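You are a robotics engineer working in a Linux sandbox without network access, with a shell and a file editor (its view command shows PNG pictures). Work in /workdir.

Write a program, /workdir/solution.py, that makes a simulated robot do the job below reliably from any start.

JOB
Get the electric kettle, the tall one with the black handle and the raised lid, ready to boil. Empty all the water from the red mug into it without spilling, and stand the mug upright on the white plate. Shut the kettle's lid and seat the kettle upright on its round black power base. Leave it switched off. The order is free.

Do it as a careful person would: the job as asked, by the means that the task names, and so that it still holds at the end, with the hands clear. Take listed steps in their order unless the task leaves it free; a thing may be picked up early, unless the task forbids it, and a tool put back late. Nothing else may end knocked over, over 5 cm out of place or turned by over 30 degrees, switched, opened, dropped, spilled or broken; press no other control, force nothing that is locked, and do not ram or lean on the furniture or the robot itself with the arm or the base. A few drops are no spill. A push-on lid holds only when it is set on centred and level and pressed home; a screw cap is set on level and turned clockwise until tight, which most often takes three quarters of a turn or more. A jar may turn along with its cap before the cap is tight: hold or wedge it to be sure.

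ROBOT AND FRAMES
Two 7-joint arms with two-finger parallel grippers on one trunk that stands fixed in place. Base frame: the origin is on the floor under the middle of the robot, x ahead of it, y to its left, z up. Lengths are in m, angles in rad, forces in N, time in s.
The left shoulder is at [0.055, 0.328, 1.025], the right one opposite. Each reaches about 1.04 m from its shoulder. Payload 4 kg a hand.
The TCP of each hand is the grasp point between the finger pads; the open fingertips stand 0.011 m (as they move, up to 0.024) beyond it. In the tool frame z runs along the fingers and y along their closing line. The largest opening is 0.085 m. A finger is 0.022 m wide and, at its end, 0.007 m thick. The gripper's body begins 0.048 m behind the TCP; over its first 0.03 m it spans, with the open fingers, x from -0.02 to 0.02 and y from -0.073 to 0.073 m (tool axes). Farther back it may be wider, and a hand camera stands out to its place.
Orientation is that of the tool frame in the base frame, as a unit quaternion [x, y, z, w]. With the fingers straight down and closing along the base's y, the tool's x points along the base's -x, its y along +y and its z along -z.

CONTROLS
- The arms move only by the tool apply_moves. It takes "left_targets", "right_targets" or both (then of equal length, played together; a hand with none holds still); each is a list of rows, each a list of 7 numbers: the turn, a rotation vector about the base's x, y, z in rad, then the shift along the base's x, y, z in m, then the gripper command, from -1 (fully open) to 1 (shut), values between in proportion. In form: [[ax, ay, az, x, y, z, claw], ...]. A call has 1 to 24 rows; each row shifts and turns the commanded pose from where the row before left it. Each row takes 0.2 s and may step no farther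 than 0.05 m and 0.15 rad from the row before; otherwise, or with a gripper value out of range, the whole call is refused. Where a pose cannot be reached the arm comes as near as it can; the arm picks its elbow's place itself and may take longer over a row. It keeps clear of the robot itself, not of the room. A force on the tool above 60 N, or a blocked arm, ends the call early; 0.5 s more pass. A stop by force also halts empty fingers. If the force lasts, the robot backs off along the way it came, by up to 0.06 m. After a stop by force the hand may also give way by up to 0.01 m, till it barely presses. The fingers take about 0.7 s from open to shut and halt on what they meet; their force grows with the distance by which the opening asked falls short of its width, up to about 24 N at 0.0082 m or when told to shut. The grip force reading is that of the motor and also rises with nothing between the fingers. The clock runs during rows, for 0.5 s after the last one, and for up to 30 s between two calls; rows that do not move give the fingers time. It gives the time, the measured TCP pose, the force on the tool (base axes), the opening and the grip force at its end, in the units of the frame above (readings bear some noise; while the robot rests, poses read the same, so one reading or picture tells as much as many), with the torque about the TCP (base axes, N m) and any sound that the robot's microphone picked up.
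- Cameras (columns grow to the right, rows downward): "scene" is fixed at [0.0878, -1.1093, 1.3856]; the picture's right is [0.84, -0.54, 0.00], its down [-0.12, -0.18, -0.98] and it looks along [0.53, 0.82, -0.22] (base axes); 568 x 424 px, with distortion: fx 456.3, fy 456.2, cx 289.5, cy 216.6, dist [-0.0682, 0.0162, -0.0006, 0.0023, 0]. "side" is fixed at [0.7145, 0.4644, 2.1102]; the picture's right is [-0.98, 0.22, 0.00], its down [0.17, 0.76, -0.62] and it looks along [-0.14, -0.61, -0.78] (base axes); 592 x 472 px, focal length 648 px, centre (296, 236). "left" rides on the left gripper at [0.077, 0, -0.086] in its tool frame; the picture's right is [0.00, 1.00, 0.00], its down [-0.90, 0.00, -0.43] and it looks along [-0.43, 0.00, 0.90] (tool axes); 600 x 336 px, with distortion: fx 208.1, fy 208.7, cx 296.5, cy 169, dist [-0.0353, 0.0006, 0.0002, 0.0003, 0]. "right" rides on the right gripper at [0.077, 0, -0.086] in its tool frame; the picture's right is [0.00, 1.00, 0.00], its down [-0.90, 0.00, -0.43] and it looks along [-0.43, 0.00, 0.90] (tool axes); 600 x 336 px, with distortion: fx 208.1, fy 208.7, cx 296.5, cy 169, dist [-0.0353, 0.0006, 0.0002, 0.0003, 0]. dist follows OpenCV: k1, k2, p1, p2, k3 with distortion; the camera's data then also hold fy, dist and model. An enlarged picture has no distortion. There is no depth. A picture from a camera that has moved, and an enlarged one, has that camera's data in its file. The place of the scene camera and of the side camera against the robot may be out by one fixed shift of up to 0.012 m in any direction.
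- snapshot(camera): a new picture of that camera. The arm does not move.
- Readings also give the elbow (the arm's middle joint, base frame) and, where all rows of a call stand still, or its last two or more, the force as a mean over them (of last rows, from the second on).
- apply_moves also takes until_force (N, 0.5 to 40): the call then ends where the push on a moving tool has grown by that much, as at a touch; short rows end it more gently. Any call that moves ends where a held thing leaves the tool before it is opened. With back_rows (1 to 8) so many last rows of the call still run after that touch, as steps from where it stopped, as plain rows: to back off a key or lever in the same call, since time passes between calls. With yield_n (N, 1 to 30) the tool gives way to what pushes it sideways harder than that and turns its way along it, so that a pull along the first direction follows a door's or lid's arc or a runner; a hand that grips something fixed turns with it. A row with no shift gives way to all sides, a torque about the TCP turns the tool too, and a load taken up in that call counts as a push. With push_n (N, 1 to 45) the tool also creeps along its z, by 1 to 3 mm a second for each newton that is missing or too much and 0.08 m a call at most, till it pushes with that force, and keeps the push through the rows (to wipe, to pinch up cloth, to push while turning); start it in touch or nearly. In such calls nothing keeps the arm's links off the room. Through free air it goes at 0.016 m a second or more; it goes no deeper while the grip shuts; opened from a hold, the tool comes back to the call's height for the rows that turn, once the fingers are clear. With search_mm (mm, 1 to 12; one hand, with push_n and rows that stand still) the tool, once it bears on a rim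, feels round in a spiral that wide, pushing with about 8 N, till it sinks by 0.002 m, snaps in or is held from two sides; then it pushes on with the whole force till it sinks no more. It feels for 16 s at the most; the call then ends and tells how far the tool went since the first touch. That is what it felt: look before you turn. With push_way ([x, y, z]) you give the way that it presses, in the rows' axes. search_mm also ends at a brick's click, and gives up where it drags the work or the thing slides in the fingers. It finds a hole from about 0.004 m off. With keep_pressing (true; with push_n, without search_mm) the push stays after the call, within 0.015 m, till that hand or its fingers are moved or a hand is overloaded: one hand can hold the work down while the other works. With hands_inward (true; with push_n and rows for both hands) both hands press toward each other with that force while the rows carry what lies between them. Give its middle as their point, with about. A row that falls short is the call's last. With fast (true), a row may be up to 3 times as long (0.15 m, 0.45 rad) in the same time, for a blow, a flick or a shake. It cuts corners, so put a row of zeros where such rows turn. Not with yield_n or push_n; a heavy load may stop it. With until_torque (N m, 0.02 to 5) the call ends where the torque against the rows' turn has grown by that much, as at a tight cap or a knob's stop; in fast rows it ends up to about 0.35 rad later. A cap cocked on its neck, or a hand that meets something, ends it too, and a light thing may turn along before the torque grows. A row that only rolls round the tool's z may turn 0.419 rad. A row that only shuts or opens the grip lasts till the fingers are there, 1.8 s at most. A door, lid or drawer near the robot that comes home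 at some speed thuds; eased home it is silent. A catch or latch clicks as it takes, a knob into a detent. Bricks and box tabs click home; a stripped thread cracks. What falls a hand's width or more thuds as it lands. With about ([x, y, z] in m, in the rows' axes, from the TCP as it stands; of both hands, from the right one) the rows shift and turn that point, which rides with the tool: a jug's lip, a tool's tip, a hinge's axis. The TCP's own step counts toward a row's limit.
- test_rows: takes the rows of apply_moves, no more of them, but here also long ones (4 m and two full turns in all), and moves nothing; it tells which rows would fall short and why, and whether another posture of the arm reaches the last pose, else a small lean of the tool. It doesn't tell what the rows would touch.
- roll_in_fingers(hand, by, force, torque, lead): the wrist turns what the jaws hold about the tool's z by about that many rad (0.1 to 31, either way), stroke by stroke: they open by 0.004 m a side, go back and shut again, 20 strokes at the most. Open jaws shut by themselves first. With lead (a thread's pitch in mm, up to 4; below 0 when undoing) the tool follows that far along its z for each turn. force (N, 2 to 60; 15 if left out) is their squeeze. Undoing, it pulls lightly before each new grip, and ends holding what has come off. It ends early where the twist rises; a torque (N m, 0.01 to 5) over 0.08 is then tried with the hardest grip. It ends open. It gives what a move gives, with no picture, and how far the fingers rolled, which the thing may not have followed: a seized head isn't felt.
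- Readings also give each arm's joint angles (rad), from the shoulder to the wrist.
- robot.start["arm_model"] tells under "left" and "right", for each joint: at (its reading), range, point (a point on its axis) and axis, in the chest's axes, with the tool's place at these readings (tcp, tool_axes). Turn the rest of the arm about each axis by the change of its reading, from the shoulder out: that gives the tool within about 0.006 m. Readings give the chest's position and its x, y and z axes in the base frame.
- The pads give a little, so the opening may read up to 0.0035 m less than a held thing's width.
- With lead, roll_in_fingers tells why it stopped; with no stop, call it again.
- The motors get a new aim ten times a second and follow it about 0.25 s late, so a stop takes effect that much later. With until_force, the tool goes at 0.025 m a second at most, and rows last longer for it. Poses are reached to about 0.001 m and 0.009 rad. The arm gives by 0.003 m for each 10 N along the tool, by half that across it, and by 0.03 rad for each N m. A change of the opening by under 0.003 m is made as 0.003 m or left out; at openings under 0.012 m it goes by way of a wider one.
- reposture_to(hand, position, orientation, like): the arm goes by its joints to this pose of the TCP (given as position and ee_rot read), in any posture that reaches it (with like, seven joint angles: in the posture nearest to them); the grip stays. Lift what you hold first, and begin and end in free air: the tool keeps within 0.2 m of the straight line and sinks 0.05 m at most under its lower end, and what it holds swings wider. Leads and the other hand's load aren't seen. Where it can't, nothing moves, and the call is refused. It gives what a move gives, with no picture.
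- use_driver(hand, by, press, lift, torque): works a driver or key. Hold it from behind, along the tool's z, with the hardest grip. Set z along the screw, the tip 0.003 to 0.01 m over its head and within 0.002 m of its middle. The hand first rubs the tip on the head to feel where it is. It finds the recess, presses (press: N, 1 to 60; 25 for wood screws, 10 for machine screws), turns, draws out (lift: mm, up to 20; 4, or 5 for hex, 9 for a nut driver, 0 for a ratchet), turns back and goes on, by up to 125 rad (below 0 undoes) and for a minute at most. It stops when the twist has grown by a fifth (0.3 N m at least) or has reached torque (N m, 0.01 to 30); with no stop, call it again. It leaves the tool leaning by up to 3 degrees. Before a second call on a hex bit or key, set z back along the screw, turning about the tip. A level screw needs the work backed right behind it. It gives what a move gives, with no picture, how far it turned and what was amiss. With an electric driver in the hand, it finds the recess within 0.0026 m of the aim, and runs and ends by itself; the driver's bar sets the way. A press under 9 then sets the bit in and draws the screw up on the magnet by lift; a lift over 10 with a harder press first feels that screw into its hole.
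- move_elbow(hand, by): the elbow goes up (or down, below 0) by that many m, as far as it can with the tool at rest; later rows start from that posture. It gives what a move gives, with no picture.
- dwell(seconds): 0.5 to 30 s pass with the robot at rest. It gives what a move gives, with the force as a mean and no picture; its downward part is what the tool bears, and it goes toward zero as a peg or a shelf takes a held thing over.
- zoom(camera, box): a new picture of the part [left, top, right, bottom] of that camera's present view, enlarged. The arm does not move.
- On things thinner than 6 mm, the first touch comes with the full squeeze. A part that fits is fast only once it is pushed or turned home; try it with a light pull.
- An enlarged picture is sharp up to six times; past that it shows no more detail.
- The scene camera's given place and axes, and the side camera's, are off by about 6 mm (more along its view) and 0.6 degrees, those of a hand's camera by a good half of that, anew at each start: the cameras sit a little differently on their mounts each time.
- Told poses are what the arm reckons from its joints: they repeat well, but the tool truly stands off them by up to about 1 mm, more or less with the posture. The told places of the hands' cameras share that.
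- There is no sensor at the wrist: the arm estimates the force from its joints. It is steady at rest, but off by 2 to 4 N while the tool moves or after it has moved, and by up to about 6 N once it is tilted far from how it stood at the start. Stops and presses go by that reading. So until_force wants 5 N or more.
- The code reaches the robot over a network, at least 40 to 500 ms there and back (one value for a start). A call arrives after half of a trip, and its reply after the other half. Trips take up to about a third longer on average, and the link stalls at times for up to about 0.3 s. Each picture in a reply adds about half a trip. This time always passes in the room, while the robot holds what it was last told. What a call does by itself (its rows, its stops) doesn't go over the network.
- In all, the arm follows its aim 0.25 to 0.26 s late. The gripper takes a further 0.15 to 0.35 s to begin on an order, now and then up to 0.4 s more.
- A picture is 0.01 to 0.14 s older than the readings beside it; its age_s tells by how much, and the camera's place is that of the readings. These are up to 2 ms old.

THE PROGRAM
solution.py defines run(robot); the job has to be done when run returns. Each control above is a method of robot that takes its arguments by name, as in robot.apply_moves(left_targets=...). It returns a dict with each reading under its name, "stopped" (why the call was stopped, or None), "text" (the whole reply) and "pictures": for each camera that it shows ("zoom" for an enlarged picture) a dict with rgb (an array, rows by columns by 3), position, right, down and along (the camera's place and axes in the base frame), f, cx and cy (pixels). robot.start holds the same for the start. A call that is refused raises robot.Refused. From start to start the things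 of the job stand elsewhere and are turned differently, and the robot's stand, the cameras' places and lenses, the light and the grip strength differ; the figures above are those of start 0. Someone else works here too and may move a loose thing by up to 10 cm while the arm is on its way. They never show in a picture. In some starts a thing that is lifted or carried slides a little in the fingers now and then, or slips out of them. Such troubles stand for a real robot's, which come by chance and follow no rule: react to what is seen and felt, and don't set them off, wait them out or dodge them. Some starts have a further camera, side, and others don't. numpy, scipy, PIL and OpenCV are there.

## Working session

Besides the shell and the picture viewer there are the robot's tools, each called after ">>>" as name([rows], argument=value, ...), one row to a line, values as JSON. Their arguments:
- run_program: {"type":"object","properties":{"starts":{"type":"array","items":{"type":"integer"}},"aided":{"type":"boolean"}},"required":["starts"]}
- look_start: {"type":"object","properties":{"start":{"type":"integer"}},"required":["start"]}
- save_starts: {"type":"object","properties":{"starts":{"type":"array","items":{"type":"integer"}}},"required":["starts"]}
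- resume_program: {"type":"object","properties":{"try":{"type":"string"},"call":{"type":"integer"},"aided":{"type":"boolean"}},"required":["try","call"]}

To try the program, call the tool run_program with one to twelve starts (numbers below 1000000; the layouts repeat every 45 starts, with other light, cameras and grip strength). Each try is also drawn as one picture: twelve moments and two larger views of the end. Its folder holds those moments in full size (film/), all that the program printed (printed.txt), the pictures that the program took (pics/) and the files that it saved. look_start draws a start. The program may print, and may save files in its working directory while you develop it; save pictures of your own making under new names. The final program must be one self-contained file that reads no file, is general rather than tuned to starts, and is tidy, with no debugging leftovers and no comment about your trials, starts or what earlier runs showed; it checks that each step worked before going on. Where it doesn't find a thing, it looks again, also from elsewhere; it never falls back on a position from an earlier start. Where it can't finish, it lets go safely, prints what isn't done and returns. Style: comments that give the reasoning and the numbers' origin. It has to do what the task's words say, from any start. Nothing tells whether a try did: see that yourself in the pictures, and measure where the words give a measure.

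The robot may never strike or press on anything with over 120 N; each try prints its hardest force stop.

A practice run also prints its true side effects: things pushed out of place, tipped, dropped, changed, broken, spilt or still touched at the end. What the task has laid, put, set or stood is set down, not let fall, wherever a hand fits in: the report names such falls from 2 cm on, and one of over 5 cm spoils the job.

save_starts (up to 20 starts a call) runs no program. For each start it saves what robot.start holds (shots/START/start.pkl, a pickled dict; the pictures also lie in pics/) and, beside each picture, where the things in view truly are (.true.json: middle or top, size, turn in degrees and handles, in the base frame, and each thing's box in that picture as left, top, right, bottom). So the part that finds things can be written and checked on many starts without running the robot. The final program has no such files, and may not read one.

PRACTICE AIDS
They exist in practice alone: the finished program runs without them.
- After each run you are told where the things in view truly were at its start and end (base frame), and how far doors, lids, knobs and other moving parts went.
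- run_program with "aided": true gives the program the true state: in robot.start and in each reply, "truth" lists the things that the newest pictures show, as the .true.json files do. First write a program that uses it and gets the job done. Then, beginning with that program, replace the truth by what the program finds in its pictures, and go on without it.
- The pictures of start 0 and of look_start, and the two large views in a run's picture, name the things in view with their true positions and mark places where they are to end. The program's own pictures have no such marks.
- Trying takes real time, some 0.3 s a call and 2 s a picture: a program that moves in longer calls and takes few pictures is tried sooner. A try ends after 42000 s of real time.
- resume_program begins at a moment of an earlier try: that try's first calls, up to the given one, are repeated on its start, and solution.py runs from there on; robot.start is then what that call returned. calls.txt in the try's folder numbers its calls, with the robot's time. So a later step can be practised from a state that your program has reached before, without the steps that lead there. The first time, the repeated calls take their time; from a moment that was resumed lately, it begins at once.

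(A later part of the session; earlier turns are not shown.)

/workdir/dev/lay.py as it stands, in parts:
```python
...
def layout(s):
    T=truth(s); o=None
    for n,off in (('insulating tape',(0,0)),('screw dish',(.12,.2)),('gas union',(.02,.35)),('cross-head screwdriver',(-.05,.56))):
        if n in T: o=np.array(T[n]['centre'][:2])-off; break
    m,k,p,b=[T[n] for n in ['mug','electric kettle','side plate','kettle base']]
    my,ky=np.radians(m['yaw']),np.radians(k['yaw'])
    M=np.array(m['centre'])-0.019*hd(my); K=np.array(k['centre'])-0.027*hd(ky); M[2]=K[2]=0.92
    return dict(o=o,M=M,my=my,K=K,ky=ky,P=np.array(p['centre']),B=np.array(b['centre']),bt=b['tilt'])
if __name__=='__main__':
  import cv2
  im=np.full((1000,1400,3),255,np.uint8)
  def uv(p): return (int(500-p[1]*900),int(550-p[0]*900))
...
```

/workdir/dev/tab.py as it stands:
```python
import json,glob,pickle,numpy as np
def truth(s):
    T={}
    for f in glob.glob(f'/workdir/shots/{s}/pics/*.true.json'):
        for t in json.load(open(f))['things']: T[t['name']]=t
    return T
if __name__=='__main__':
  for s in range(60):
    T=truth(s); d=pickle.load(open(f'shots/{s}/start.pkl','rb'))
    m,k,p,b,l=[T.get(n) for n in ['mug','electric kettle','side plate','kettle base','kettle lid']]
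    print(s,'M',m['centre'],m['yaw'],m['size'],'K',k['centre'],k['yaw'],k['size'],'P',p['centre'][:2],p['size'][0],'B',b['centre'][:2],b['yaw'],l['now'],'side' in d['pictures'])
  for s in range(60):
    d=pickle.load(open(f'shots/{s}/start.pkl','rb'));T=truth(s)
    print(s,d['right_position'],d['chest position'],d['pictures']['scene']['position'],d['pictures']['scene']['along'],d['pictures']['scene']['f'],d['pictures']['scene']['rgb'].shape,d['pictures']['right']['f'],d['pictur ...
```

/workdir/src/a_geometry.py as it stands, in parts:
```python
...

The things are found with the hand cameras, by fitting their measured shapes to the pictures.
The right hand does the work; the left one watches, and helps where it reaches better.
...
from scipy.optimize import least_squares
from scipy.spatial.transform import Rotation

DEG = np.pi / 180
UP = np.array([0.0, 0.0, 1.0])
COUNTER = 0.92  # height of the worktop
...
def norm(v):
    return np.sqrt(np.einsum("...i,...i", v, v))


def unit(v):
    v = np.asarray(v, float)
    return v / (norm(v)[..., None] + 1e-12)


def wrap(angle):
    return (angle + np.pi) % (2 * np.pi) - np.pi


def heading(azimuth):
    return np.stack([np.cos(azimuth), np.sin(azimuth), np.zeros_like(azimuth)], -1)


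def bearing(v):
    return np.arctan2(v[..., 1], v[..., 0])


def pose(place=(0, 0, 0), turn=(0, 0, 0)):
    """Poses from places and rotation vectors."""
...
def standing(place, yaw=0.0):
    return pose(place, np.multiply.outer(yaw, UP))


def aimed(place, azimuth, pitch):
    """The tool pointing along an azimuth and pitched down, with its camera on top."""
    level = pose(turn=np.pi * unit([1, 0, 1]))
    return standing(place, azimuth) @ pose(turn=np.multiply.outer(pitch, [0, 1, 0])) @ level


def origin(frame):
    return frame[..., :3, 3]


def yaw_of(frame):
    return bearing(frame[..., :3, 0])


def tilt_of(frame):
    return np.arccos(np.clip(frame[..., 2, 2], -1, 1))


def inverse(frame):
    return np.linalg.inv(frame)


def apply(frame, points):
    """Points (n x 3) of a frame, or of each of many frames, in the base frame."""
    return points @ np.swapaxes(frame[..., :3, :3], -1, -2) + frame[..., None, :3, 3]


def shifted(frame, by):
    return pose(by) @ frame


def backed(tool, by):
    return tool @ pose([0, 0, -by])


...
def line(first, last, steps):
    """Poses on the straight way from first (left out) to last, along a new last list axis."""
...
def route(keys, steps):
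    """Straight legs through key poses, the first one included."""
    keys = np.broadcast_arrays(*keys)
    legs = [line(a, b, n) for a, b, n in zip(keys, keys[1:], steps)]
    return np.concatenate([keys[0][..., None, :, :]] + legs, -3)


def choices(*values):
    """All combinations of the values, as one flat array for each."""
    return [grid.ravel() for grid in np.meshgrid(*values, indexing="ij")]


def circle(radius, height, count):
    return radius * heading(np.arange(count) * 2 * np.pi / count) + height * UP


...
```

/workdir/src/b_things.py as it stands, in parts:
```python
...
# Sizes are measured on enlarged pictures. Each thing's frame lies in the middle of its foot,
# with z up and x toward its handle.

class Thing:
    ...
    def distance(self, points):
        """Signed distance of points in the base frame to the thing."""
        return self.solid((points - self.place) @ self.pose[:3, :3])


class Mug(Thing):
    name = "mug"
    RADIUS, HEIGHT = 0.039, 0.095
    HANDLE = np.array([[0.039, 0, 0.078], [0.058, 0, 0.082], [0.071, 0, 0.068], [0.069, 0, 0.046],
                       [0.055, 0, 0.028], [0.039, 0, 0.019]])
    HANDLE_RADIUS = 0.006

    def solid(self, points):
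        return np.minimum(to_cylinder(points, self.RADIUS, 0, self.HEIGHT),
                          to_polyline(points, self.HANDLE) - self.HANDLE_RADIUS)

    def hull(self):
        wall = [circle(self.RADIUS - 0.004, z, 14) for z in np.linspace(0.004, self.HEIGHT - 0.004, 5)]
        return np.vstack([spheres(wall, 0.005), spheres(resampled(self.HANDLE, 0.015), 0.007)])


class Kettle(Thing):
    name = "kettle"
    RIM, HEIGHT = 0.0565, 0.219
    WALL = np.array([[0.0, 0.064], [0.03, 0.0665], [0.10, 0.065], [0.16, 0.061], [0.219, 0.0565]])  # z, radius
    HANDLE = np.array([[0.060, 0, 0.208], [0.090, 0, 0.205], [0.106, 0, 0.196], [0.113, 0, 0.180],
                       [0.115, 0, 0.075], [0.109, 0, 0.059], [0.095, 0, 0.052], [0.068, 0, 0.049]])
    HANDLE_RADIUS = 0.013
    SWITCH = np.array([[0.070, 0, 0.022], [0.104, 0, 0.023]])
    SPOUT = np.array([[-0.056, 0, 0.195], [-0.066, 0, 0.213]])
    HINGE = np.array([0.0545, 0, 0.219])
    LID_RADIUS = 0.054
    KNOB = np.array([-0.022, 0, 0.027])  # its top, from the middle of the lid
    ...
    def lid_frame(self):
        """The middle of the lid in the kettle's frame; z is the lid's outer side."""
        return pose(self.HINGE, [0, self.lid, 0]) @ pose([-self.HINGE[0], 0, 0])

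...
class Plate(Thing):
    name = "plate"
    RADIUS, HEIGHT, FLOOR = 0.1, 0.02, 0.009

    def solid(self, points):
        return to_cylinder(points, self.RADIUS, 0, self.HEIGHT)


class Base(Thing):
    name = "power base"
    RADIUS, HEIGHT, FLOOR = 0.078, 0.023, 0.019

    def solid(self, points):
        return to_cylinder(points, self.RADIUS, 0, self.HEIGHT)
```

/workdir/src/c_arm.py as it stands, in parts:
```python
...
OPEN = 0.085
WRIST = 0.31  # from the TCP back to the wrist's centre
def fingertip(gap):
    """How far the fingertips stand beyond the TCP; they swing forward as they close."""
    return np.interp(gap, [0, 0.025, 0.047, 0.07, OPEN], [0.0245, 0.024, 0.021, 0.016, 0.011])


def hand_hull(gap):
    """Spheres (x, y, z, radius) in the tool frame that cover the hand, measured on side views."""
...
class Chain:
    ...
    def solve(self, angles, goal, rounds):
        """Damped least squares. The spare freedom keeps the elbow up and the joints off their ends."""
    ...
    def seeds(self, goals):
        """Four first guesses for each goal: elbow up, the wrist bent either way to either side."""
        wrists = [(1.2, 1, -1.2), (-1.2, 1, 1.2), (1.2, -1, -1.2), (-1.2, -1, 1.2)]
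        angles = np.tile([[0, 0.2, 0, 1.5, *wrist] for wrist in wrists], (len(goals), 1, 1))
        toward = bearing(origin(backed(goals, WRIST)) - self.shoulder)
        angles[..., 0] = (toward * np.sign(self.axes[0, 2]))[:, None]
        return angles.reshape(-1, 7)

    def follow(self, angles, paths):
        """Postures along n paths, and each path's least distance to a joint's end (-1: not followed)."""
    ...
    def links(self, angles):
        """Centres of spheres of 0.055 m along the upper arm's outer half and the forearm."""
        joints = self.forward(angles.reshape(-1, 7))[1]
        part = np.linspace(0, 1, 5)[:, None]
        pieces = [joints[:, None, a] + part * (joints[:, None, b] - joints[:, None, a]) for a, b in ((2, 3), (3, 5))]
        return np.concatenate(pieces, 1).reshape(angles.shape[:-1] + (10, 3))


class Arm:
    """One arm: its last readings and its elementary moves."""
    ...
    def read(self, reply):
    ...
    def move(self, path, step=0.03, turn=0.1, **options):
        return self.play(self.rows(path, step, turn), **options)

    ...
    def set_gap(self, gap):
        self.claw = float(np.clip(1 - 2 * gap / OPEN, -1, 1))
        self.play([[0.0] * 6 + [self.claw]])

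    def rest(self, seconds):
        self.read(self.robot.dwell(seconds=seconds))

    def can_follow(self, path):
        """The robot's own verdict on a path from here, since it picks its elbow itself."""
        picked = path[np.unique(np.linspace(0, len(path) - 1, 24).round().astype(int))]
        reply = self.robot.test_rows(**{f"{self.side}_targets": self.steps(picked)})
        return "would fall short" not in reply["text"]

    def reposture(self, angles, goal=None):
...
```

```bash
cd /workdir && cat > src/d_plan.py <<'E'


# ---------------------------------------------------------------- planning

# A stretch of each of n candidate moves: the tool's poses (n x m), the opening, the thing carried
# with its n poses in the tool frame, and the things that may come nearer than usual, and how near.
Leg = namedtuple("Leg", "path gap load near", defaults=(None, {}))
Plan = namedtuple("Plan", "arm paths angles choice")

ROOM, EASE = 0.012, 0.04  # the least clearance allowed, and the one past which more is worth nothing
TOUCH = -1.0  # the clearance allowed to a thing that is meant to be touched
HIGH = 1.33  # the raised lid ends at 1.24, and a change of posture may sink the tool by 0.05
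HANDLE_GAP, HANDLE_HOLD = 0.046, 0.027  # the opening to slip over the kettle's handle, and that on it


def raised(arm, tool):
    """The tool taken up above all things, and drawn in as far as the arm needs to get there."""
    lift = np.maximum(HIGH - origin(tool)[..., 2], 0)[..., None] * UP
    wrist = origin(backed(tool, WRIST)) + lift - arm.chain.shoulder
    span = np.sqrt(np.maximum(0.66 ** 2 - wrist[..., 2] ** 2, 0.3 ** 2))
    excess = np.maximum(norm(wrist[..., :2]) - span, 0)
    return shifted(tool, lift - excess[..., None] * heading(bearing(wrist)))


def approach(arm, grasp, gap, near, by=0.09):
    """Down from above, then in along the fingers."""
    ready = backed(grasp, by)
    return [Leg(route([raised(arm, ready), ready], [4]), gap), Leg(line(ready, grasp, 5), gap, None, near)]


def retreat(arm, grasp, gap, near, by=0.09):
    ready = backed(grasp, by)
    return [Leg(line(grasp, ready, 5), gap, None, near), Leg(line(ready, raised(arm, ready), 4), gap)]


def spread(legs, index):
    """Legs repeated so that each candidate can go on in several ways."""
    return [leg._replace(path=leg.path[index], load=leg.load and (leg.load[0], leg.load[1][index])) for leg in legs]


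class Planner:
    """Makes candidates for each step and ranks those that the arm can follow without touching."""

    def __init__(self, arms, mug, kettle, plate, base):
        self.arms, self.things = arms, (mug, kettle, plate, base)
        self.mug, self.kettle, self.plate, self.base = self.things

    def stray(self, centres, radii):
        """How deep spheres dip into unknown space.

        Only the room between the robot and the things is known to be free. Beyond it stand walls
        and appliances, taken to be up to 0.35 m tall.
        """
        edge = [thing.place + circle(thing.RADIUS + thing.AROUND, 0, 16) for thing in self.things]
        outline = ConvexHull(np.vstack(edge + [[[0, 0.7, 0], [0, -0.7, 0]]])[:, :2]).equations
        outside = (centres[..., :2] @ outline[:, :2].T + outline[:, 2]).max(-1)
        return np.maximum(np.minimum(outside, COUNTER + 0.35 - centres[..., 2]) + radii, 0)

    def judge(self, arm, centres, radii, near):
        """The cost of spheres along each of n paths: infinite if they come too near to anything."""
        spare = np.full(centres.shape[:-1], np.inf)
        radii, tight = np.broadcast_to(radii, spare.shape), np.zeros(spare.shape, bool)
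        for thing in self.things:
            if near.get(thing) != TOUCH:
                close = norm(centres - thing.place - thing.HEIGHT / 2 * UP) < thing.REACH + EASE + radii
                room = thing.distance(centres[close]) - radii[close]
                tight[close] |= room < near.get(thing, ROOM)
                if thing not in near:
                    spare[close] = np.minimum(spare[close], room)
        for other in self.arms:
            if other is not arm:
                big = radii > 0.03
                tight[big] |= other.distance(centres[big]) - radii[big] < 0.04
        cost = 25 * np.maximum(EASE - spare.min((1, 2)), 0) + 25 * self.stray(centres, radii).max((1, 2))
        return np.where(tight.any((1, 2)), np.inf, cost)

    def weigh(self, arm, legs, cost):
        """Adds to the costs what the hand and its load meet along the legs."""
        cost = cost.copy()
        for leg in legs:
            wrist = origin(backed(leg.path, WRIST))
            span = norm(wrist - arm.chain.shoulder)
            # The arm folds to 0.25 m and stretches to 0.735 m; the trunk stands behind x = 0.1.
            cost[((span < 0.26) | (span > 0.725) | (wrist[..., 0] < 0.12)).any(1)] = np.inf
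        worst = np.zeros(len(cost))
        for leg in legs:
            hand, near = hand_hull(leg.gap), {**leg.near, **({leg.load[0]: TOUCH} if leg.load else {})}
            alive = np.flatnonzero(np.isfinite(cost + worst))
            for part in np.array_split(alive, len(alive) // 200 + 1) if len(alive) else []:
                centres = apply(leg.path[part], hand[:, :3])
                added = self.judge(arm, centres, hand[:, 3], near)
                added[(centres[..., 2] - hand[:, 3]).min((1, 2)) < COUNTER + 0.03] = np.inf
                if leg.load:
                    hull, frames = leg.load[0].hull(), leg.path[part] @ leg.load[1][part, None]
                    added = np.maximum(added, self.judge(arm, apply(frames, hull[:, :3]), hull[:, 3], near))
                worst[part] = np.maximum(worst[part], added)
        return cost + worst

    def rank(self, arm, legs, cost, from_here=False):
        """The best plans among candidates, best first; from_here keeps the arm's present posture."""
        cost = self.weigh(arm, legs, cost)
        order = np.argsort(cost)[:np.isfinite(cost).sum()]
        found = []
        for first in range(0, min(len(order), 480), 60):
            picked = order[first:first + 60]
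            if len(found) >= 6 and cost[picked[0]] > found[0][0]:
                break
            paths = np.concatenate([leg.path[picked] for leg in legs], 1)
            if from_here:
                seeds = np.tile(arm.angles, (len(picked), 1))
            else:
                seeds = arm.chain.seeds(paths[:, 0])
                picked, paths = np.repeat(picked, 2), np.repeat(paths, 2, 0)
            postures, slack = arm.chain.follow(seeds, paths)
            carried = {leg.load[0]: TOUCH for leg in legs if leg.load}
            for i in np.flatnonzero(slack > 0.05):
                total = cost[picked[i]] + 4 * max(0.4 - slack[i], 0)
                total += self.judge(arm, arm.chain.links(postures[i:i + 1]), 0.055, carried)[0]
                if np.isfinite(total):
                    plan = Plan(arm, [leg.path[picked[i]] for leg in legs], postures[i, 0], picked[i])
                    found.append((total, plan))
            found.sort(key=lambda pair: pair[0])
        return found

    # The mug is held across its body, high up, so that the weight hangs between the pads.

    def mug_grasps(self, arm):
        azimuth, pitch = choices(np.arange(-120, 121, 10) * DEG, np.array([20, 35, 55]) * DEG)
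        height = Mug.HEIGHT - np.interp(pitch, [20 * DEG, 55 * DEG], [0.030, 0.020])
        grasp = backed(aimed(self.mug.place + height[:, None] * UP, azimuth, pitch), 0.002)
        # The handle has to stay well off both fingers.
        to_finger = np.abs(np.abs(wrap(yaw_of(self.mug.pose) - azimuth)) - np.pi / 2)
        cost = np.where(to_finger < 40 * DEG, np.inf, np.maximum(60 * DEG - to_finger, 0) + 0.5 * pitch)
        legs = approach(arm, grasp, OPEN, {self.mug: 0.002, self.plate: 0.005})
        keep = np.flatnonzero(np.isfinite(self.weigh(arm, legs, cost)))
        return spread(legs, keep), cost[keep]

    def pours(self, tool, hold):
        """From n tool poses with the mug: up, to the kettle, and through the tilt."""
        # The water leaves 0.02 m or more ahead of the fingers' middle, so that it misses them.
        index, azimuth, side, extra = choices(
            np.arange(len(tool)), np.arange(-90, 121, 15) * DEG, np.array([-58, -35, 35, 58]) * DEG, [0, 0.02])
        tool, hold = tool[index], hold[index]
        mug = tool @ hold
        yaw = yaw_of(mug) + azimuth - bearing(tool[:, :3, 2])
        way = heading(azimuth + side)
        tilts = np.linspace(0, 120 * DEG, 9)
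        # The lip stays as low as the mug's wall allows over the kettle's rim, 0.04 m behind it, and
        # short of the middle by the 0.018 m that the water flies on.
        height = 0.02 + np.maximum(np.minimum(Mug.HEIGHT * np.cos(tilts), 0.042 / np.tan(tilts + 1e-6)), 0)
        mouth = apply(self.kettle.pose, Kettle.HEIGHT * UP[None])
        lip = (mouth - 0.018 * way + extra[:, None] * UP)[:, None] + height[:, None] * UP
        from_lip = standing(-Mug.RADIUS * way - Mug.HEIGHT * UP, yaw)
        tilting = pose(lip, np.cross(UP, way)[:, None] * tilts[:, None]) @ from_lip[:, None]
        beside = shifted(tilting[:, 0], -0.06 * way)
        lifted = shifted(mug, (origin(beside) - origin(mug)) * UP)
        grip, load, gap = inverse(hold)[:, None], (self.mug, hold), 2 * Mug.RADIUS
        legs = [Leg(route([mug, lifted], [4]) @ grip, gap, load, {self.plate: TOUCH, self.kettle: 0.005}),
                Leg(route([lifted, beside, tilting[:, 0]], [7, 2])[:, 1:] @ grip, gap, load),
                Leg(tilting[:, 1:] @ grip, gap, load, {})]
        swing = np.abs(wrap(yaw - yaw_of(mug)))
        cost = 20 * extra + 0.2 * swing + 0.5 * (np.abs(side) < 50 * DEG)
        # Nor may the water run over the mug's handle.
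        cost[np.abs(wrap(yaw - azimuth - side)) < 35 * DEG] = np.inf
        return index, legs, cost

    def fetch_and_pour(self, arm):
        legs, cost = self.mug_grasps(arm)
        if not len(cost):
            return []
        grasp = legs[-1].path[:, -1]
        index, more, added = self.pours(grasp, inverse(grasp) @ self.mug.pose)
        return self.rank(arm, spread(legs, index) + more, cost[index] + added)

    def pour(self, arm):
        return self.rank(arm, *self.pours(arm.pose[None], arm.hold[None])[1:], from_here=True)

    def put_downs(self, arm, tool, hold, spot):
        """From n tool poses with the mug to a spot, and away."""
        index, azimuth = choices(np.arange(len(tool)), np.arange(-120, 121, 10) * DEG)
        tool, hold = tool[index], hold[index]
        mug = tool @ hold
        swing = azimuth - bearing(tool[:, :3, 2])
        down = standing(spot, yaw_of(mug) + swing)
        level = np.maximum(origin(mug)[:, 2:], spot[2] + 0.035)
        lifted, over = (shifted(at, (level - origin(at)[:, 2:]) * UP) for at in (mug, down))
        grip, load = inverse(hold)[:, None], (self.mug, hold)
        near = {self.plate: TOUCH, self.kettle: 0.005}
        legs = [Leg(route([mug, lifted, over], [1, 8]) @ grip, 2 * Mug.RADIUS, load, near),
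                Leg(line(over, down, 4) @ grip, 2 * Mug.RADIUS, load, {self.plate: TOUCH})]
        legs += retreat(arm, down @ grip[:, 0], OPEN, {self.mug: TOUCH})
        legs[-1] = legs[-1]._replace(near={self.mug: TOUCH})
        # A handle that points at the power base would stand in the kettle's way.
        toward = np.cos(yaw_of(down) - bearing(self.base.place - spot))
        return index, legs, 0.2 * np.abs(swing) + 0.3 * np.maximum(toward, 0)

    def put_down(self, arm, spot):
        return self.rank(arm, *self.put_downs(arm, arm.pose[None], arm.hold[None], spot)[1:], from_here=True)

    def fetch_and_put(self, arm, spot):
        legs, cost = self.mug_grasps(arm)
        if not len(cost):
            return []
        grasp = legs[-1].path[:, -1]
        index, more, added = self.put_downs(arm, grasp, inverse(grasp) @ self.mug.pose, spot)
        return self.rank(arm, spread(legs, index) + more, cost[index] + added)

    # The lid falls shut once it is pushed a little way, and latches when its knob is pressed.

    def nudge(self, arm):
        kettle = self.kettle
        azimuth, pitch = choices(np.arange(-120, 121, 15) * DEG, np.array([25, 40, 55]) * DEG)
        way = -kettle.pose[:3, 0]
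        edge = apply(kettle.pose @ kettle.lid_frame(), np.array([[-0.02, 0, 0]]))[0]
        touch = backed(aimed(edge, azimuth, pitch), fingertip(0) - 0.005)
        ready, past = shifted(touch, -0.065 * way), shifted(touch, 0.03 * way)
        legs = [Leg(route([raised(arm, ready), ready], [4]), 0), Leg(line(ready, past, 4), 0, None, {kettle: TOUCH}),
                Leg(line(past, raised(arm, past), 2), 0, None, {kettle: TOUCH})]
        return self.rank(arm, legs, 0.5 * (1 - np.cos(azimuth - bearing(way))) + np.abs(pitch - 40 * DEG))

    def press(self, arm):
        kettle = self.kettle
        azimuth, pitch = choices(np.arange(-120, 121, 15) * DEG, np.array([35, 45, 55, 65]) * DEG)
        knob = apply(kettle.pose @ kettle.lid_frame(), Kettle.KNOB[None])[0]
        touch = backed(aimed(knob + 0.007 * UP, azimuth, pitch), fingertip(0) - 0.003)
        ready = shifted(touch, 0.035 * UP)
        legs = [Leg(route([raised(arm, ready), ready], [2]), 0), Leg(line(ready, touch, 2), 0, None, {kettle: TOUCH}),
                Leg(line(touch, raised(arm, ready), 2), 0, None, {kettle: TOUCH})]
        return self.rank(arm, legs, np.abs(pitch - 60 * DEG))

    # The kettle is taken by the upright bar of its handle, from the side: the jaws then close in
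    # the plane in which the weight tries to tip it, and hold it by their shape, not by friction.

    def kettle_grasps(self, arm):
        side, pitch = choices([-1, 1], np.array([20, 30, 40, 50]) * DEG)
        hold = inverse(aimed([0.1135, 0, 0.15], side * 94 * DEG, pitch) @ pose([0, 0, 0.003]))
        legs = approach(arm, self.kettle.pose @ inverse(hold), HANDLE_GAP, {self.kettle: 0.0}, by=0.11)
        return legs, hold, 1.5 * np.abs(pitch - 40 * DEG)

    def carries(self, arm, tool, hold):
        """From n tool poses with the kettle to its base, low over the worktop where there is room."""
        index, yaw, bow, height = choices(
            np.arange(len(tool)), np.arange(-180, 180, 10) * DEG, [0, 0.06, 0.12, -0.1], [0.045, 0.135])
        tool, hold = tool[index], hold[index]
        kettle = tool @ hold
        seated = self.base.seat() @ standing([0, 0, 0], yaw)
        level = np.maximum(COUNTER + height, origin(seated)[:, 2] + 0.022)[:, None]
        lifted, over = (standing(origin(at) * [1, 1, 0] + level * UP, yaw_of(at)) for at in (kettle, seated))
        aside = np.cross(UP, unit(origin(over) - origin(lifted)))
        middle = shifted(line(lifted, over, 2)[:, 0], bow[:, None] * aside)
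        grip, load = inverse(hold)[:, None], (self.kettle, hold)
        near = {self.base: TOUCH, self.plate: TOUCH}
        legs = [Leg(route([kettle, lifted], [1]) @ grip, HANDLE_HOLD, load, {**near, self.mug: 0.004}),
                Leg(route([lifted, middle, over], [6, 6])[:, 1:] @ grip, HANDLE_HOLD, load, {self.base: TOUCH}),
                Leg(line(over, seated, 1) @ grip, HANDLE_HOLD, load, near)]
        legs += [leg._replace(near={self.kettle: TOUCH}) for leg in retreat(arm, seated @ grip[:, 0], HANDLE_GAP, {})]
        return index, legs, 2 * np.abs(bow) + 20 * (height - 0.045) + 0.1 * np.abs(wrap(yaw - yaw_of(kettle)))

    def fetch_and_seat(self, arm):
        legs, hold, cost = self.kettle_grasps(arm)
        keep = np.flatnonzero(np.isfinite(self.weigh(arm, legs, cost)))
        if not len(keep):
            return []
        index, more, added = self.carries(arm, legs[-1].path[keep, -1], hold[keep])
        return self.rank(arm, spread(legs, keep[index]) + more, cost[keep[index]] + added)

    def seat(self, arm):
        return self.rank(arm, *self.carries(arm, arm.pose[None], arm.hold[None])[1:], from_here=True)

    def swivel(self, arm, turns, costs):
        """Turning the kettle where it stands by one of the given angles."""
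        legs, hold, cost = self.kettle_grasps(arm)
        index, pick = choices(np.arange(len(cost)), np.arange(len(turns)))
        angles = np.outer(turns[pick], np.linspace(0, 1, 9)[1:])
        path = self.kettle.pose @ standing([0, 0, 0], angles) @ inverse(hold[index])[:, None]
        legs = spread(legs, index) + [Leg(path, HANDLE_HOLD, (self.kettle, hold[index]), {self.base: TOUCH})]
        legs += [leg._replace(near={self.kettle: TOUCH}) for leg in retreat(arm, path[:, -1], HANDLE_GAP, {})]
        return self.rank(arm, legs, 0.3 * cost[index] + costs[pick])
E
python3 - <<'E'
import re
p='/workdir/src/a_geometry.py'; s=open(p).read()
s=s.replace("import cv2\n","from collections import namedtuple\n\nimport cv2\n").replace("from scipy.spatial.transform","from scipy.spatial import ConvexHull\nfrom scipy.spatial.transform")
open(p,'w').write(s)
p='/workdir/src/b_things.py'; s=open(p).read()
s=s.replace("    RADIUS, HEIGHT = 0.039, 0.095\n","    RADIUS, HEIGHT, REACH, AROUND = 0.039, 0.095, 0.09, 0.09\n")
s=s.replace("    RIM, HEIGHT = 0.0565, 0.219\n","    RADIUS, HEIGHT, REACH, AROUND = 0.0665, 0.219, 0.23, 0.12\n    RIM = 0.0565\n")
s=s.replace("    RADIUS, HEIGHT, FLOOR = 0.1, 0.02, 0.009\n","    RADIUS, HEIGHT, REACH, AROUND = 0.1, 0.02, 0.1, 0.03\n    FLOOR = 0.009\n")
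s=s.replace("    RADIUS, HEIGHT, FLOOR = 0.078, 0.023, 0.019\n","    RADIUS, HEIGHT, REACH, AROUND = 0.078, 0.023, 0.08, 0.02\n    FLOOR = 0.019\n\n    def seat(self):\n        return standing(apply(self.pose, self.FLOOR * UP[None])[0])\n")
s=s.replace("# with z up and x toward its handle.\n","# with z up and x toward its handle. REACH is the radius of a ball round its middle that holds all\n# of it; AROUND is how much free worktop is counted on beside it.\n")
open(p,'w').write(s)
p='/workdir/src/c_arm.py'; s=open(p).read()
s=s.replace('''"""Four first guesses for each goal: elbow up, the wrist bent either way to either side."""
        wrists = [(1.2, 1, -1.2), (-1.2, 1, 1.2), (1.2, -1, -1.2), (-1.2, -1, 1.2)]''','''"""Two first guesses for each goal: elbow up, the wrist bent to either side."""
        wrists = [(1.2, 1, -1.2), (-1.2, 1, 1.2)]''')
open(p,'w').write(s)
E
cat > dev/build.sh <<'E'
#!/bin/bash
# usage: build.sh [extra dev files...]   -> solution.py
cd /workdir; cat src/*.py "$@" > solution.py; python3 -m py_compile solution.py
E
chmod +x dev/build.sh
cat > dev/ptest.py <<'E'
import sys,pickle,time,glob
sys.path.insert(0,'/workdir/dev')
exec(''.join(open(f).read() for f in sorted(glob.glob('/workdir/src/[a-d]_*.py'))))
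from lay import layout
class R: pass
def setup(s):
    r=R(); r.start=pickle.load(open(f'/workdir/shots/{s}/start.pkl','rb'))
    arms=[Arm(r,'right'),Arm(r,'left')]
    L=layout(s); m,k,p,b=Mug(),Kettle(),Plate(),Base()
    m.pose=standing(L['M'],L['my']); k.pose=standing(L['K'],L['ky']); p.pose=standing([*L['P'][:2],.92]); b.pose=standing([*L['B'][:2],.92])
    for a,y in zip(arms,(-1,1)):
        g=aimed([0.42,0.5*y,1.40],-0.6*y,0.8); q,e=a.chain.solve(a.chain.seeds(g[None])[:1],g[None],40); a.angles=q[0]; a.pose=g
    return Planner(arms,m,k,p,b),L
def ap(T): z=T[:3,2]; return '%4d/%2d'%(np.degrees(bearing(z)),np.degrees(np.arcsin(-z[2])))
if __name__=='__main__':
  for s in eval(sys.argv[1]):
    P,L=setup(s); r,l=P.arms; t=time.time(); out='%2d my%5d ky%5d'%(s,np.degrees(L['my']),np.degrees(L['ky']))
    f=P.fetch_and_pour(r)
    out+=' | pour '+('%.2f g %s p %s>%s'%(f[0][0],ap(f[0][1].paths[1][-1]),ap(f[0][1].paths[3][-1]),ap(f[0][1].paths[4][-1])) if f else 'NONE'.ljust(30))+' %.0fs'%(time.time()-t); t=time.time()
    P.mug.pose=standing(P.plate.place+[0,0,.009],np.pi)
    f=P.nudge(r); out+=' | nudge '+('%.2f %s'%(f[0][0],ap(f[0][1].paths[1][-1])) if f else 'NONE')
    P.kettle.lid=3*DEG
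    f=P.press(r); out+=' | press '+('%.2f %s'%(f[0][0],ap(f[0][1].paths[1][-1])) if f else 'NONE'); t=time.time()
    f=P.fetch_and_seat(r); out+=' | seat '+('%.2f %s>%s z%.2f'%(f[0][0],ap(f[0][1].paths[1][-1]),ap(f[0][1].paths[4][-1]),f[0][1].paths[3][0][2,3]) if f else 'NONE')+' %.0fs'%(time.time()-t)
    print(out,flush=True)
E
export OMP_NUM_THREADS=1; (python3 dev/ptest.py "range(0,22)" > v/p1.txt 2>&1 &  python3 dev/ptest.py "range(22,45)" > v/p2.txt 2>&1; wait); cat v/p1.txt v/p2.txt
```

```text
 0 my  126 ky -170 | pour NONE                           1s | nudge 0.31    0/39 | press 0.20   14/54 | seat 0.50   95/29>  25/29 z1.11 0s
 1 my -165 ky -167 | pour NONE                           0s | nudge 0.32    0/39 | press 0.20   14/54 | seat 0.49   98/29>  35/29 z1.11 1s
 2 my  -28 ky  153 | pour NONE                           1s | nudge 0.39    0/39 | press 0.21    0/54 | seat 0.88   58/39>   5/39 z1.11 1s
 3 my  -20 ky  162 | pour NONE                           0s | nudge 0.28  -15/39 | press 0.21   14/54 | seat 0.06   67/39>  35/39 z1.11 1s
 4 my  -84 ky   23 | pour NONE                           0s | nudge NONE | press 0.22   29/54 | seat NONE 0s
 5 my  -86 ky   80 | pour NONE                           0s | nudge 1.54    0/24 | press 0.22    0/54 | seat 0.28  -14/29>  -4/29 z1.11 0s
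 6 my   -6 ky   20 | pour NONE                           1s | nudge NONE | press 0.22   14/54 | seat NONE 0s
 7 my -141 ky   73 | pour NONE                           1s | nudge 1.17  -15/39 | press 0.22  -15/54 | seat 0.01  -21/39> -24/39 z1.11 1s
 8 my -138 ky    5 | pour NONE                           1s | nudge NONE | press 0.51  -30/54 | seat 1.84   98/40> -56/39 z1.11 0s
 9 my    3 ky -105 | pour NONE                           0s | nudge 0.27   74/39 | press 0.21   59/54 | seat 0.03  -11/39> -26/39 z1.11 0s
10 my   25 ky   14 | pour 3.07 g  -20/19 p   45/19> 111/15 1s | nudge NONE | press 0.22   14/54 | seat NONE 0s
11 my -122 ky  113 | pour NONE                           0s | nudge 0.73    0/39 | press 0.22    0/54 | seat 0.01   18/39>  15/39 z1.11 1s
12 my   14 ky  159 | pour NONE                           0s | nudge 0.29  -15/39 | press 0.21    0/54 | seat 0.07   64/39>  25/39 z1.11 1s
13 my  -95 ky  -94 | pour NONE                           0s | nudge 0.31   74/39 | press 0.21   59/54 | seat 0.21    0/39> -16/39 z1.11 1s
14 my  147 ky  159 | pour NONE                           1s | nudge 0.36    0/39 | press 0.21    0/54 | seat 0.40   64/39>   5/39 z1.11 1s
15 my   90 ky  123 | pour NONE                           1s | nudge 0.49  -15/39 | press 0.21    0/54 | seat 0.01   28/39>  25/39 z1.11 1s
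16 my  108 ky  124 | pour NONE                           1s | nudge 0.49  -15/39 | press 0.21    0/54 | seat 0.26   29/39>  25/39 z1.11 1s
17 my  -62 ky  140 | pour NONE                           1s | nudge 0.38  -15/39 | press 0.21    0/54 | seat 0.03   45/39>  25/39 z1.11 1s
18 my   49 ky    9 | pour NONE                           1s | nudge NONE | press 0.22   14/54 | seat NONE 0s
19 my   -5 ky  -45 | pour NONE                           0s | nudge 0.81   59/39 | press 0.22   59/54 | seat 0.18   48/39> -56/39 z1.11 1s
20 my   70 ky   -7 | pour NONE                           1s | nudge 1.47   74/24 | press 0.22    0/54 | seat 0.35   86/39>  -6/39 z1.11 1s
21 my  175 ky  -83 | pour NONE                           0s | nudge 0.37   74/39 | press 0.21   59/54 | seat 0.56   10/39> -46/39 z1.11 1s
22 my   78 ky   78 | pour NONE                           0s | nudge NONE | press 0.22   59/54 | seat 0.27  -16/29> -14/29 z1.11 0s
23 my  129 ky -107 | pour NONE                           0s | nudge 0.28   74/39 | press 0.21   59/54 | seat 0.01  -13/39> -16/39 z1.11 0s
24 my  103 ky   29 | pour 3.75 g   89/19 p    0/19> -66/15 1s | nudge NONE | press 0.22   29/54 | seat NONE 0s
25 my   88 ky  -88 | pour NONE                           1s | nudge 0.34   74/39 | press 0.21   59/54 | seat 0.09    5/39> -46/39 z1.11 0s
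26 my   42 ky  -87 | pour NONE                           0s | nudge 0.34   74/39 | press 0.21   59/54 | seat 0.11    6/39> -56/39 z1.11 0s
27 my  102 ky  172 | pour NONE                           0s | nudge 0.30  -15/39 | press 0.21   14/54 | seat 0.06   77/39>  45/39 z1.11 1s
28 my   20 ky   74 | pour 1.48 g   59/19 p   45/19> -21/15 0s | nudge NONE | press 0.22   44/54 | seat 1.28  -20/19>  -4/19 z1.11 0s
29 my   65 ky  -16 | pour 3.72 g   49/19 p   14/19>  81/15 1s | nudge 1.27   59/39 | press 0.22    0/54 | seat 0.16   77/40> -16/39 z1.11 0s
30 my  -99 ky  -10 | pour NONE                           0s | nudge NONE | press 0.22   29/54 | seat 1.38   83/19> -46/19 z1.11 0s
31 my  -14 ky  -96 | pour NONE                           0s | nudge 0.30   74/39 | press 0.41   59/45 | seat 0.08   -2/39> -46/39 z1.11 0s
32 my  -90 ky -174 | pour NONE                           0s | nudge 0.36  -15/39 | press 0.20    0/54 | seat 0.49   91/39>  35/39 z1.11 1s
33 my   50 ky -173 | pour NONE                           0s | nudge 0.30    0/39 | press 0.21   14/54 | seat 0.23   92/40>  25/39 z1.11 1s
34 my  -16 ky  138 | pour NONE                           0s | nudge 0.49    0/39 | press 0.41    0/45 | seat 0.01   43/39>  35/39 z1.11 0s
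35 my   34 ky   88 | pour 1.58 g   59/19 p   59/19>  -6/15 1s | nudge 0.92    0/39 | press 0.22    0/54 | seat 0.00   -6/39>  -4/39 z1.11 0s
36 my  131 ky -119 | pour NONE                           0s | nudge 0.27   59/39 | press 0.40   59/45 | seat 0.65  -26/39> -26/39 z1.11 1s
37 my   94 ky   96 | pour NONE                           0s | nudge 0.58  -30/39 | press 0.22  -15/54 | seat 0.02    1/39>   5/39 z1.11 1s
38 my -174 ky -101 | pour NONE                           0s | nudge 0.29   74/39 | press 0.21   59/54 | seat 0.00   -7/39>  -6/39 z1.11 1s
39 my  -90 ky  -90 | pour NONE                           0s | nudge 0.33   74/39 | press 0.21   59/54 | seat 0.07    3/39> -36/39 z1.11 1s
40 my  -82 ky  -24 | pour NONE                           0s | nudge 1.40   59/24 | press 0.22   59/54 | seat 0.20   69/40> -46/39 z1.11 1s
41 my   19 ky -180 | pour NONE                           0s | nudge 0.27    0/39 | press 0.40    0/45 | seat 0.10   85/39>  35/39 z1.11 0s
42 my -162 ky   39 | pour NONE                           1s | nudge NONE | press 0.22   44/54 | seat 3.85  -55/19> -54/19 z1.11 1s
43 my    8 ky  166 | pour NONE                           1s | nudge 0.28  -15/39 | press 0.21    0/54 | seat 0.08   71/39>  25/39 z1.11 1s
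44 my  -90 ky   47 | pour NONE                           1s | nudge NONE | press 0.22   44/54 | seat NONE 0s
```

```bash
cd /workdir && cat > dev/pdbg.py <<'E'
import sys; sys.path.insert(0,'/workdir/dev')
from ptest import *
for s in eval(sys.argv[1]):
    P,L=setup(s); r,l=P.arms
    legs,cost=P.mug_grasps(r)
    print(s,'grasps',[ap(g) for g in legs[-1].path[:,-1]])
    if not len(cost): continue
    grasp=legs[-1].path[:,-1]; index,more,added=P.pours(grasp,inverse(grasp)@P.mug.pose)
    print('  n',len(added),np.isfinite(added).sum(),[np.isfinite(P.weigh(r,[m],added)).sum() for m in more], np.isfinite(P.weigh(r,more,added)).sum())
    m=more[2]; hand=hand_hull(m.gap); hull=P.mug.hull()
    dh=(P.kettle.distance(apply(m.path[:2000],hand[:,:3]))-hand[:,3]).min(2); dm=(P.kettle.distance(apply(m.path[:2000]@m.load[1][:2000,None],hull[:,:3]))-hull[:,3]).min(2)
    print('  hand',np.percentile(dh,80,axis=0).round(3),'mug',np.percentile(dm,80,axis=0).round(3))
E
python3 dev/pdbg.py "[0,2,3,6,10]"
```

```text
0 grasps [' -90/54', ' -80/54', ' -70/54', ' -60/54', ' -50/54', ' -40/54', ' -30/54', ' -20/34', ' -20/54', ' -10/54', '  79/19', '  79/34', '  79/54', '  89/19', '  89/34', '  89/54', '  99/19', '  99/34', '  99/54', ' 109/19', ' 109/34', ' 109/54', ' 119/19', ' 119/34', ' 119/54']
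  n 3000 2280 [np.int64(2235), np.int64(2), np.int64(0)] 0
  hand [ 0.029  0.024  0.014  0.006 -0.004 -0.008 -0.006 -0.002] mug [0.02  0.014 0.016 0.012 0.009 0.006 0.005 0.002]
2 grasps [' -50/54', ' -40/19', ' -40/34', ' -40/54', ' -30/19', ' -30/34', ' -30/54', ' -20/19', ' -20/34', ' -20/54', ' -10/19', ' -10/34', ' -10/54', '   0/34', '   0/54', '   9/54', '  19/54', ' 109/54', ' 119/19', ' 119/34', ' 119/54']
  n 2520 1890 [np.int64(1830), np.int64(255), np.int64(0)] 0
  hand [ 0.037  0.035  0.025  0.014  0.003 -0.006 -0.004 -0.002] mug [0.02  0.014 0.012 0.011 0.01  0.008 0.008 0.005]
3 grasps [' -70/19', ' -70/34', ' -70/54', ' -60/19', ' -60/34', ' -60/54', ' -50/19', ' -50/34', ' -50/54', ' -40/19', ' -40/34', ' -40/54', ' -30/19', ' -30/34', ' -30/54', ' -20/34', ' -20/54', ' -10/34', ' -10/54', '   0/54', '   9/54', '  19/54', '  29/54', ' 109/54', ' 119/34', ' 119/54']
  n 3120 2070 [np.int64(2070), np.int64(90), np.int64(0)] 0
  hand [ 0.033  0.031  0.022  0.012  0.001 -0.006 -0.005 -0.002] mug [0.02  0.014 0.007 0.004 0.003 0.002 0.004 0.003]
6 grasps [' -50/19', ' -50/34', ' -50/54', ' -40/19', ' -40/34', ' -40/54', ' -30/19', ' -30/34', ' -30/54', ' -20/34', ' -20/54', ' -10/34', ' -10/54', '   0/54', '   9/54', '  19/54', '  29/34', '  29/54', '  39/19', '  39/34', '  39/54']
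  n 2520 1440 [np.int64(1440), np.int64(618), np.int64(0)] 0
  hand [0.06  0.062 0.048 0.029 0.015 0.005 0.004 0.003] mug [0.03  0.031 0.021 0.02  0.019 0.019 0.02  0.014]
10 grasps [' -20/19', ' -20/34', ' -20/54', ' -10/34', ' -10/54', '   0/34', '   0/54', '   9/54', '  19/54', '  29/54', '  39/34', '  39/54', '  49/19', '  49/34', '  49/54', '  59/19', '  59/34', '  59/54', '  69/19', '  69/34', '  69/54']
  n 2520 1410 [np.int64(1410), np.int64(537), np.int64(1)] 1
  hand [0.059 0.063 0.048 0.029 0.015 0.005 0.005 0.003] mug [0.029 0.031 0.02  0.02  0.02  0.019 0.02  0.014]
```

```bash
cd /workdir
sed -i 's/\[0, 0.02\])$/EXTRAS)/' src/d_plan.py && sed -i 's/^HANDLE_GAP, HANDLE_HOLD/EXTRAS = [0.015, 0.03, 0.045, 0.06]\nHANDLE_GAP, HANDLE_HOLD/' src/d_plan.py
cat > dev/aid.py <<'E'


class Spy:
    """Dev only: keeps the truth of every reply and prints what is worth knowing."""
    def __init__(s, robot):
        s.r = robot; s.start = robot.start; s.Refused = robot.Refused; s.T = {}; s.n = 0; s.pics = []; s.last = {}; s.t = 0
        s.take(robot.start, 'start')
    def take(s, r, name):
        s.t = r.get('time', s.t); s.fresh = set()
        for t in r.get('truth', []): s.T[t['name']] = t; s.fresh.add(t['name'])
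        for l in r['text'].split('\n'):
            if not l.startswith(('time', 'left_', 'right_', 'chest', 'truth', 'right joints', 'left joints')) and name not in ('zoom', 'snapshot', 'start') and 'would reach' not in l:
                print(f'   [{s.n}] >', l[:250])
        return r
    def __getattr__(s, name):
        def call(**k):
            s.n += 1
            return s.take(getattr(s.r, name)(**k), name)
        return call
    def brief(s):
        f = lambda n: (s.T[n]['centre'], s.T[n].get('yaw'), s.T[n].get('tilt')) if n in s.T else None
        return f"t{s.t} M{f('mug')} K{f('electric kettle')} lid {s.T.get('kettle lid', {}).get('now')}"


def true_pose(T, name):
    t = T[{'mug': 'mug', 'kettle': 'electric kettle', 'plate': 'side plate', 'power base': 'kettle base'}[name]]
    c, yaw = np.array(t['centre']), t['yaw'] * DEG
    if name == 'mug':
        return standing(c - 0.019 * heading(yaw) - 0.0475 * UP, yaw)
    if name == 'kettle':
        if t['tilt'] == 0 or 'kettle switch' not in T:
            return standing(c - 0.027 * heading(yaw) - 0.1105 * UP, yaw)
        z = unit(np.array(T['kettle lid']['pivot']) - T['kettle switch']['pivot'])
        x = unit(heading(yaw) - z * (z @ heading(yaw))); out = np.eye(4); out[:3, :3] = np.column_stack([x, np.cross(z, x), z])
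        out[:3, 3] = c - 0.027 * x - 0.1105 * z
        return out
    return standing(c - (0.01 if name == 'plate' else 0.0115) * UP)
E
cat > dev/e6.py <<'E'
def zoom_at(robot, arm, X, rad):
    p = robot.start['pictures'][arm.side]
    cam = arm.pose @ pose([0.077, 0, -0.086]); R = arm.pose[:3, :3] @ np.array([[0, 1, 0], [-0.903, 0, -0.429], [-0.429, 0, 0.903]]).T
    d = (np.array(X) - origin(cam)) @ R; c = np.array([p['cx'], p['cy']]) + p['f'] * d[:2] / d[2]; k = p['f'] * rad / d[2]; h, w = p['rgb'].shape[:2]
    return robot.zoom(camera=arm.side, box=[int(max(0, c[0] - k)), int(max(0, c[1] - k)), int(min(w, c[0] + k)), int(min(h, c[1] + k))])
def run(robot):
    global EXTRAS
    robot = Spy(robot); r, l = Arm(robot, 'right'), Arm(robot, 'left')
    things = m, k, p, b = Mug(), Kettle(), Plate(), Base()
    for t in things: t.pose = true_pose(robot.T, t.name)
    EXTRAS = [{35: 0.02, 28: 0.06, 10: 0.11}[[s for s, y in ((35, 88), (28, 74), (10, 14)) if abs(yaw_of(k.pose) / DEG - y) < 3][0]]]
    for a, g in ((l, aimed([0.5, 0.36, 1.36], -1.3, 0.35)), (r, aimed([0.45, -0.33, 1.35], 0, 0.87))):
        q, e = a.chain.solve(a.chain.seeds(g[None]), g[None], 40); print(q.round(2), e, a.reposture(q[0], g))
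    P = Planner([r, l], *things)
    cost, plan = P.fetch_and_pour(r)[0]
    print(cost, r.reposture(plan.angles, plan.paths[0][0]), r.can_follow(np.concatenate(plan.paths)))
    r.move(plan.paths[0]); robot.snapshot(camera='right'); print(robot.brief())
    r.move(plan.paths[1], step=0.012); print('at', robot.brief()); r.set_gap(0); print('grip', r.gap, robot.brief())
    r.load, r.hold = m, inverse(r.pose) @ m.pose
    r.move(plan.paths[2], step=0.015); robot.snapshot(camera='right'); print('up', r.gap, robot.brief())
    r.move(plan.paths[3], step=0.015, turn=0.06); print('there', r.gap, robot.brief())
    for g in plan.paths[4]:
        r.move(g, step=0.015, turn=0.05); zoom_at(robot, l, k.place + 0.27 * UP, 0.13); print('tilt', int(tilt_of(m.pose) / DEG), r.at(g), r.gap, r.force, robot.brief())
    r.rest(2); robot.snapshot(camera='right')
    r.move(np.concatenate([plan.paths[4][::-1], plan.paths[3][-1:]]), turn=0.1); robot.snapshot(camera='right')
    cost, plan = P.put_down(r, p.place + p.FLOOR * UP)[0]
    r.move(plan.paths[0]); r.move(shifted(plan.paths[1][-1], 0.008 * UP))
    print(r.move(shifted(r.pose, -0.02 * UP), step=0.003, until_force=6), robot.brief(), m.place)
    r.load = None; r.set_gap(OPEN); r.move(np.concatenate(plan.paths[2:])); print(robot.brief())
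E
dev/build.sh dev/aid.py dev/e6.py
```

```text
(no output)
```

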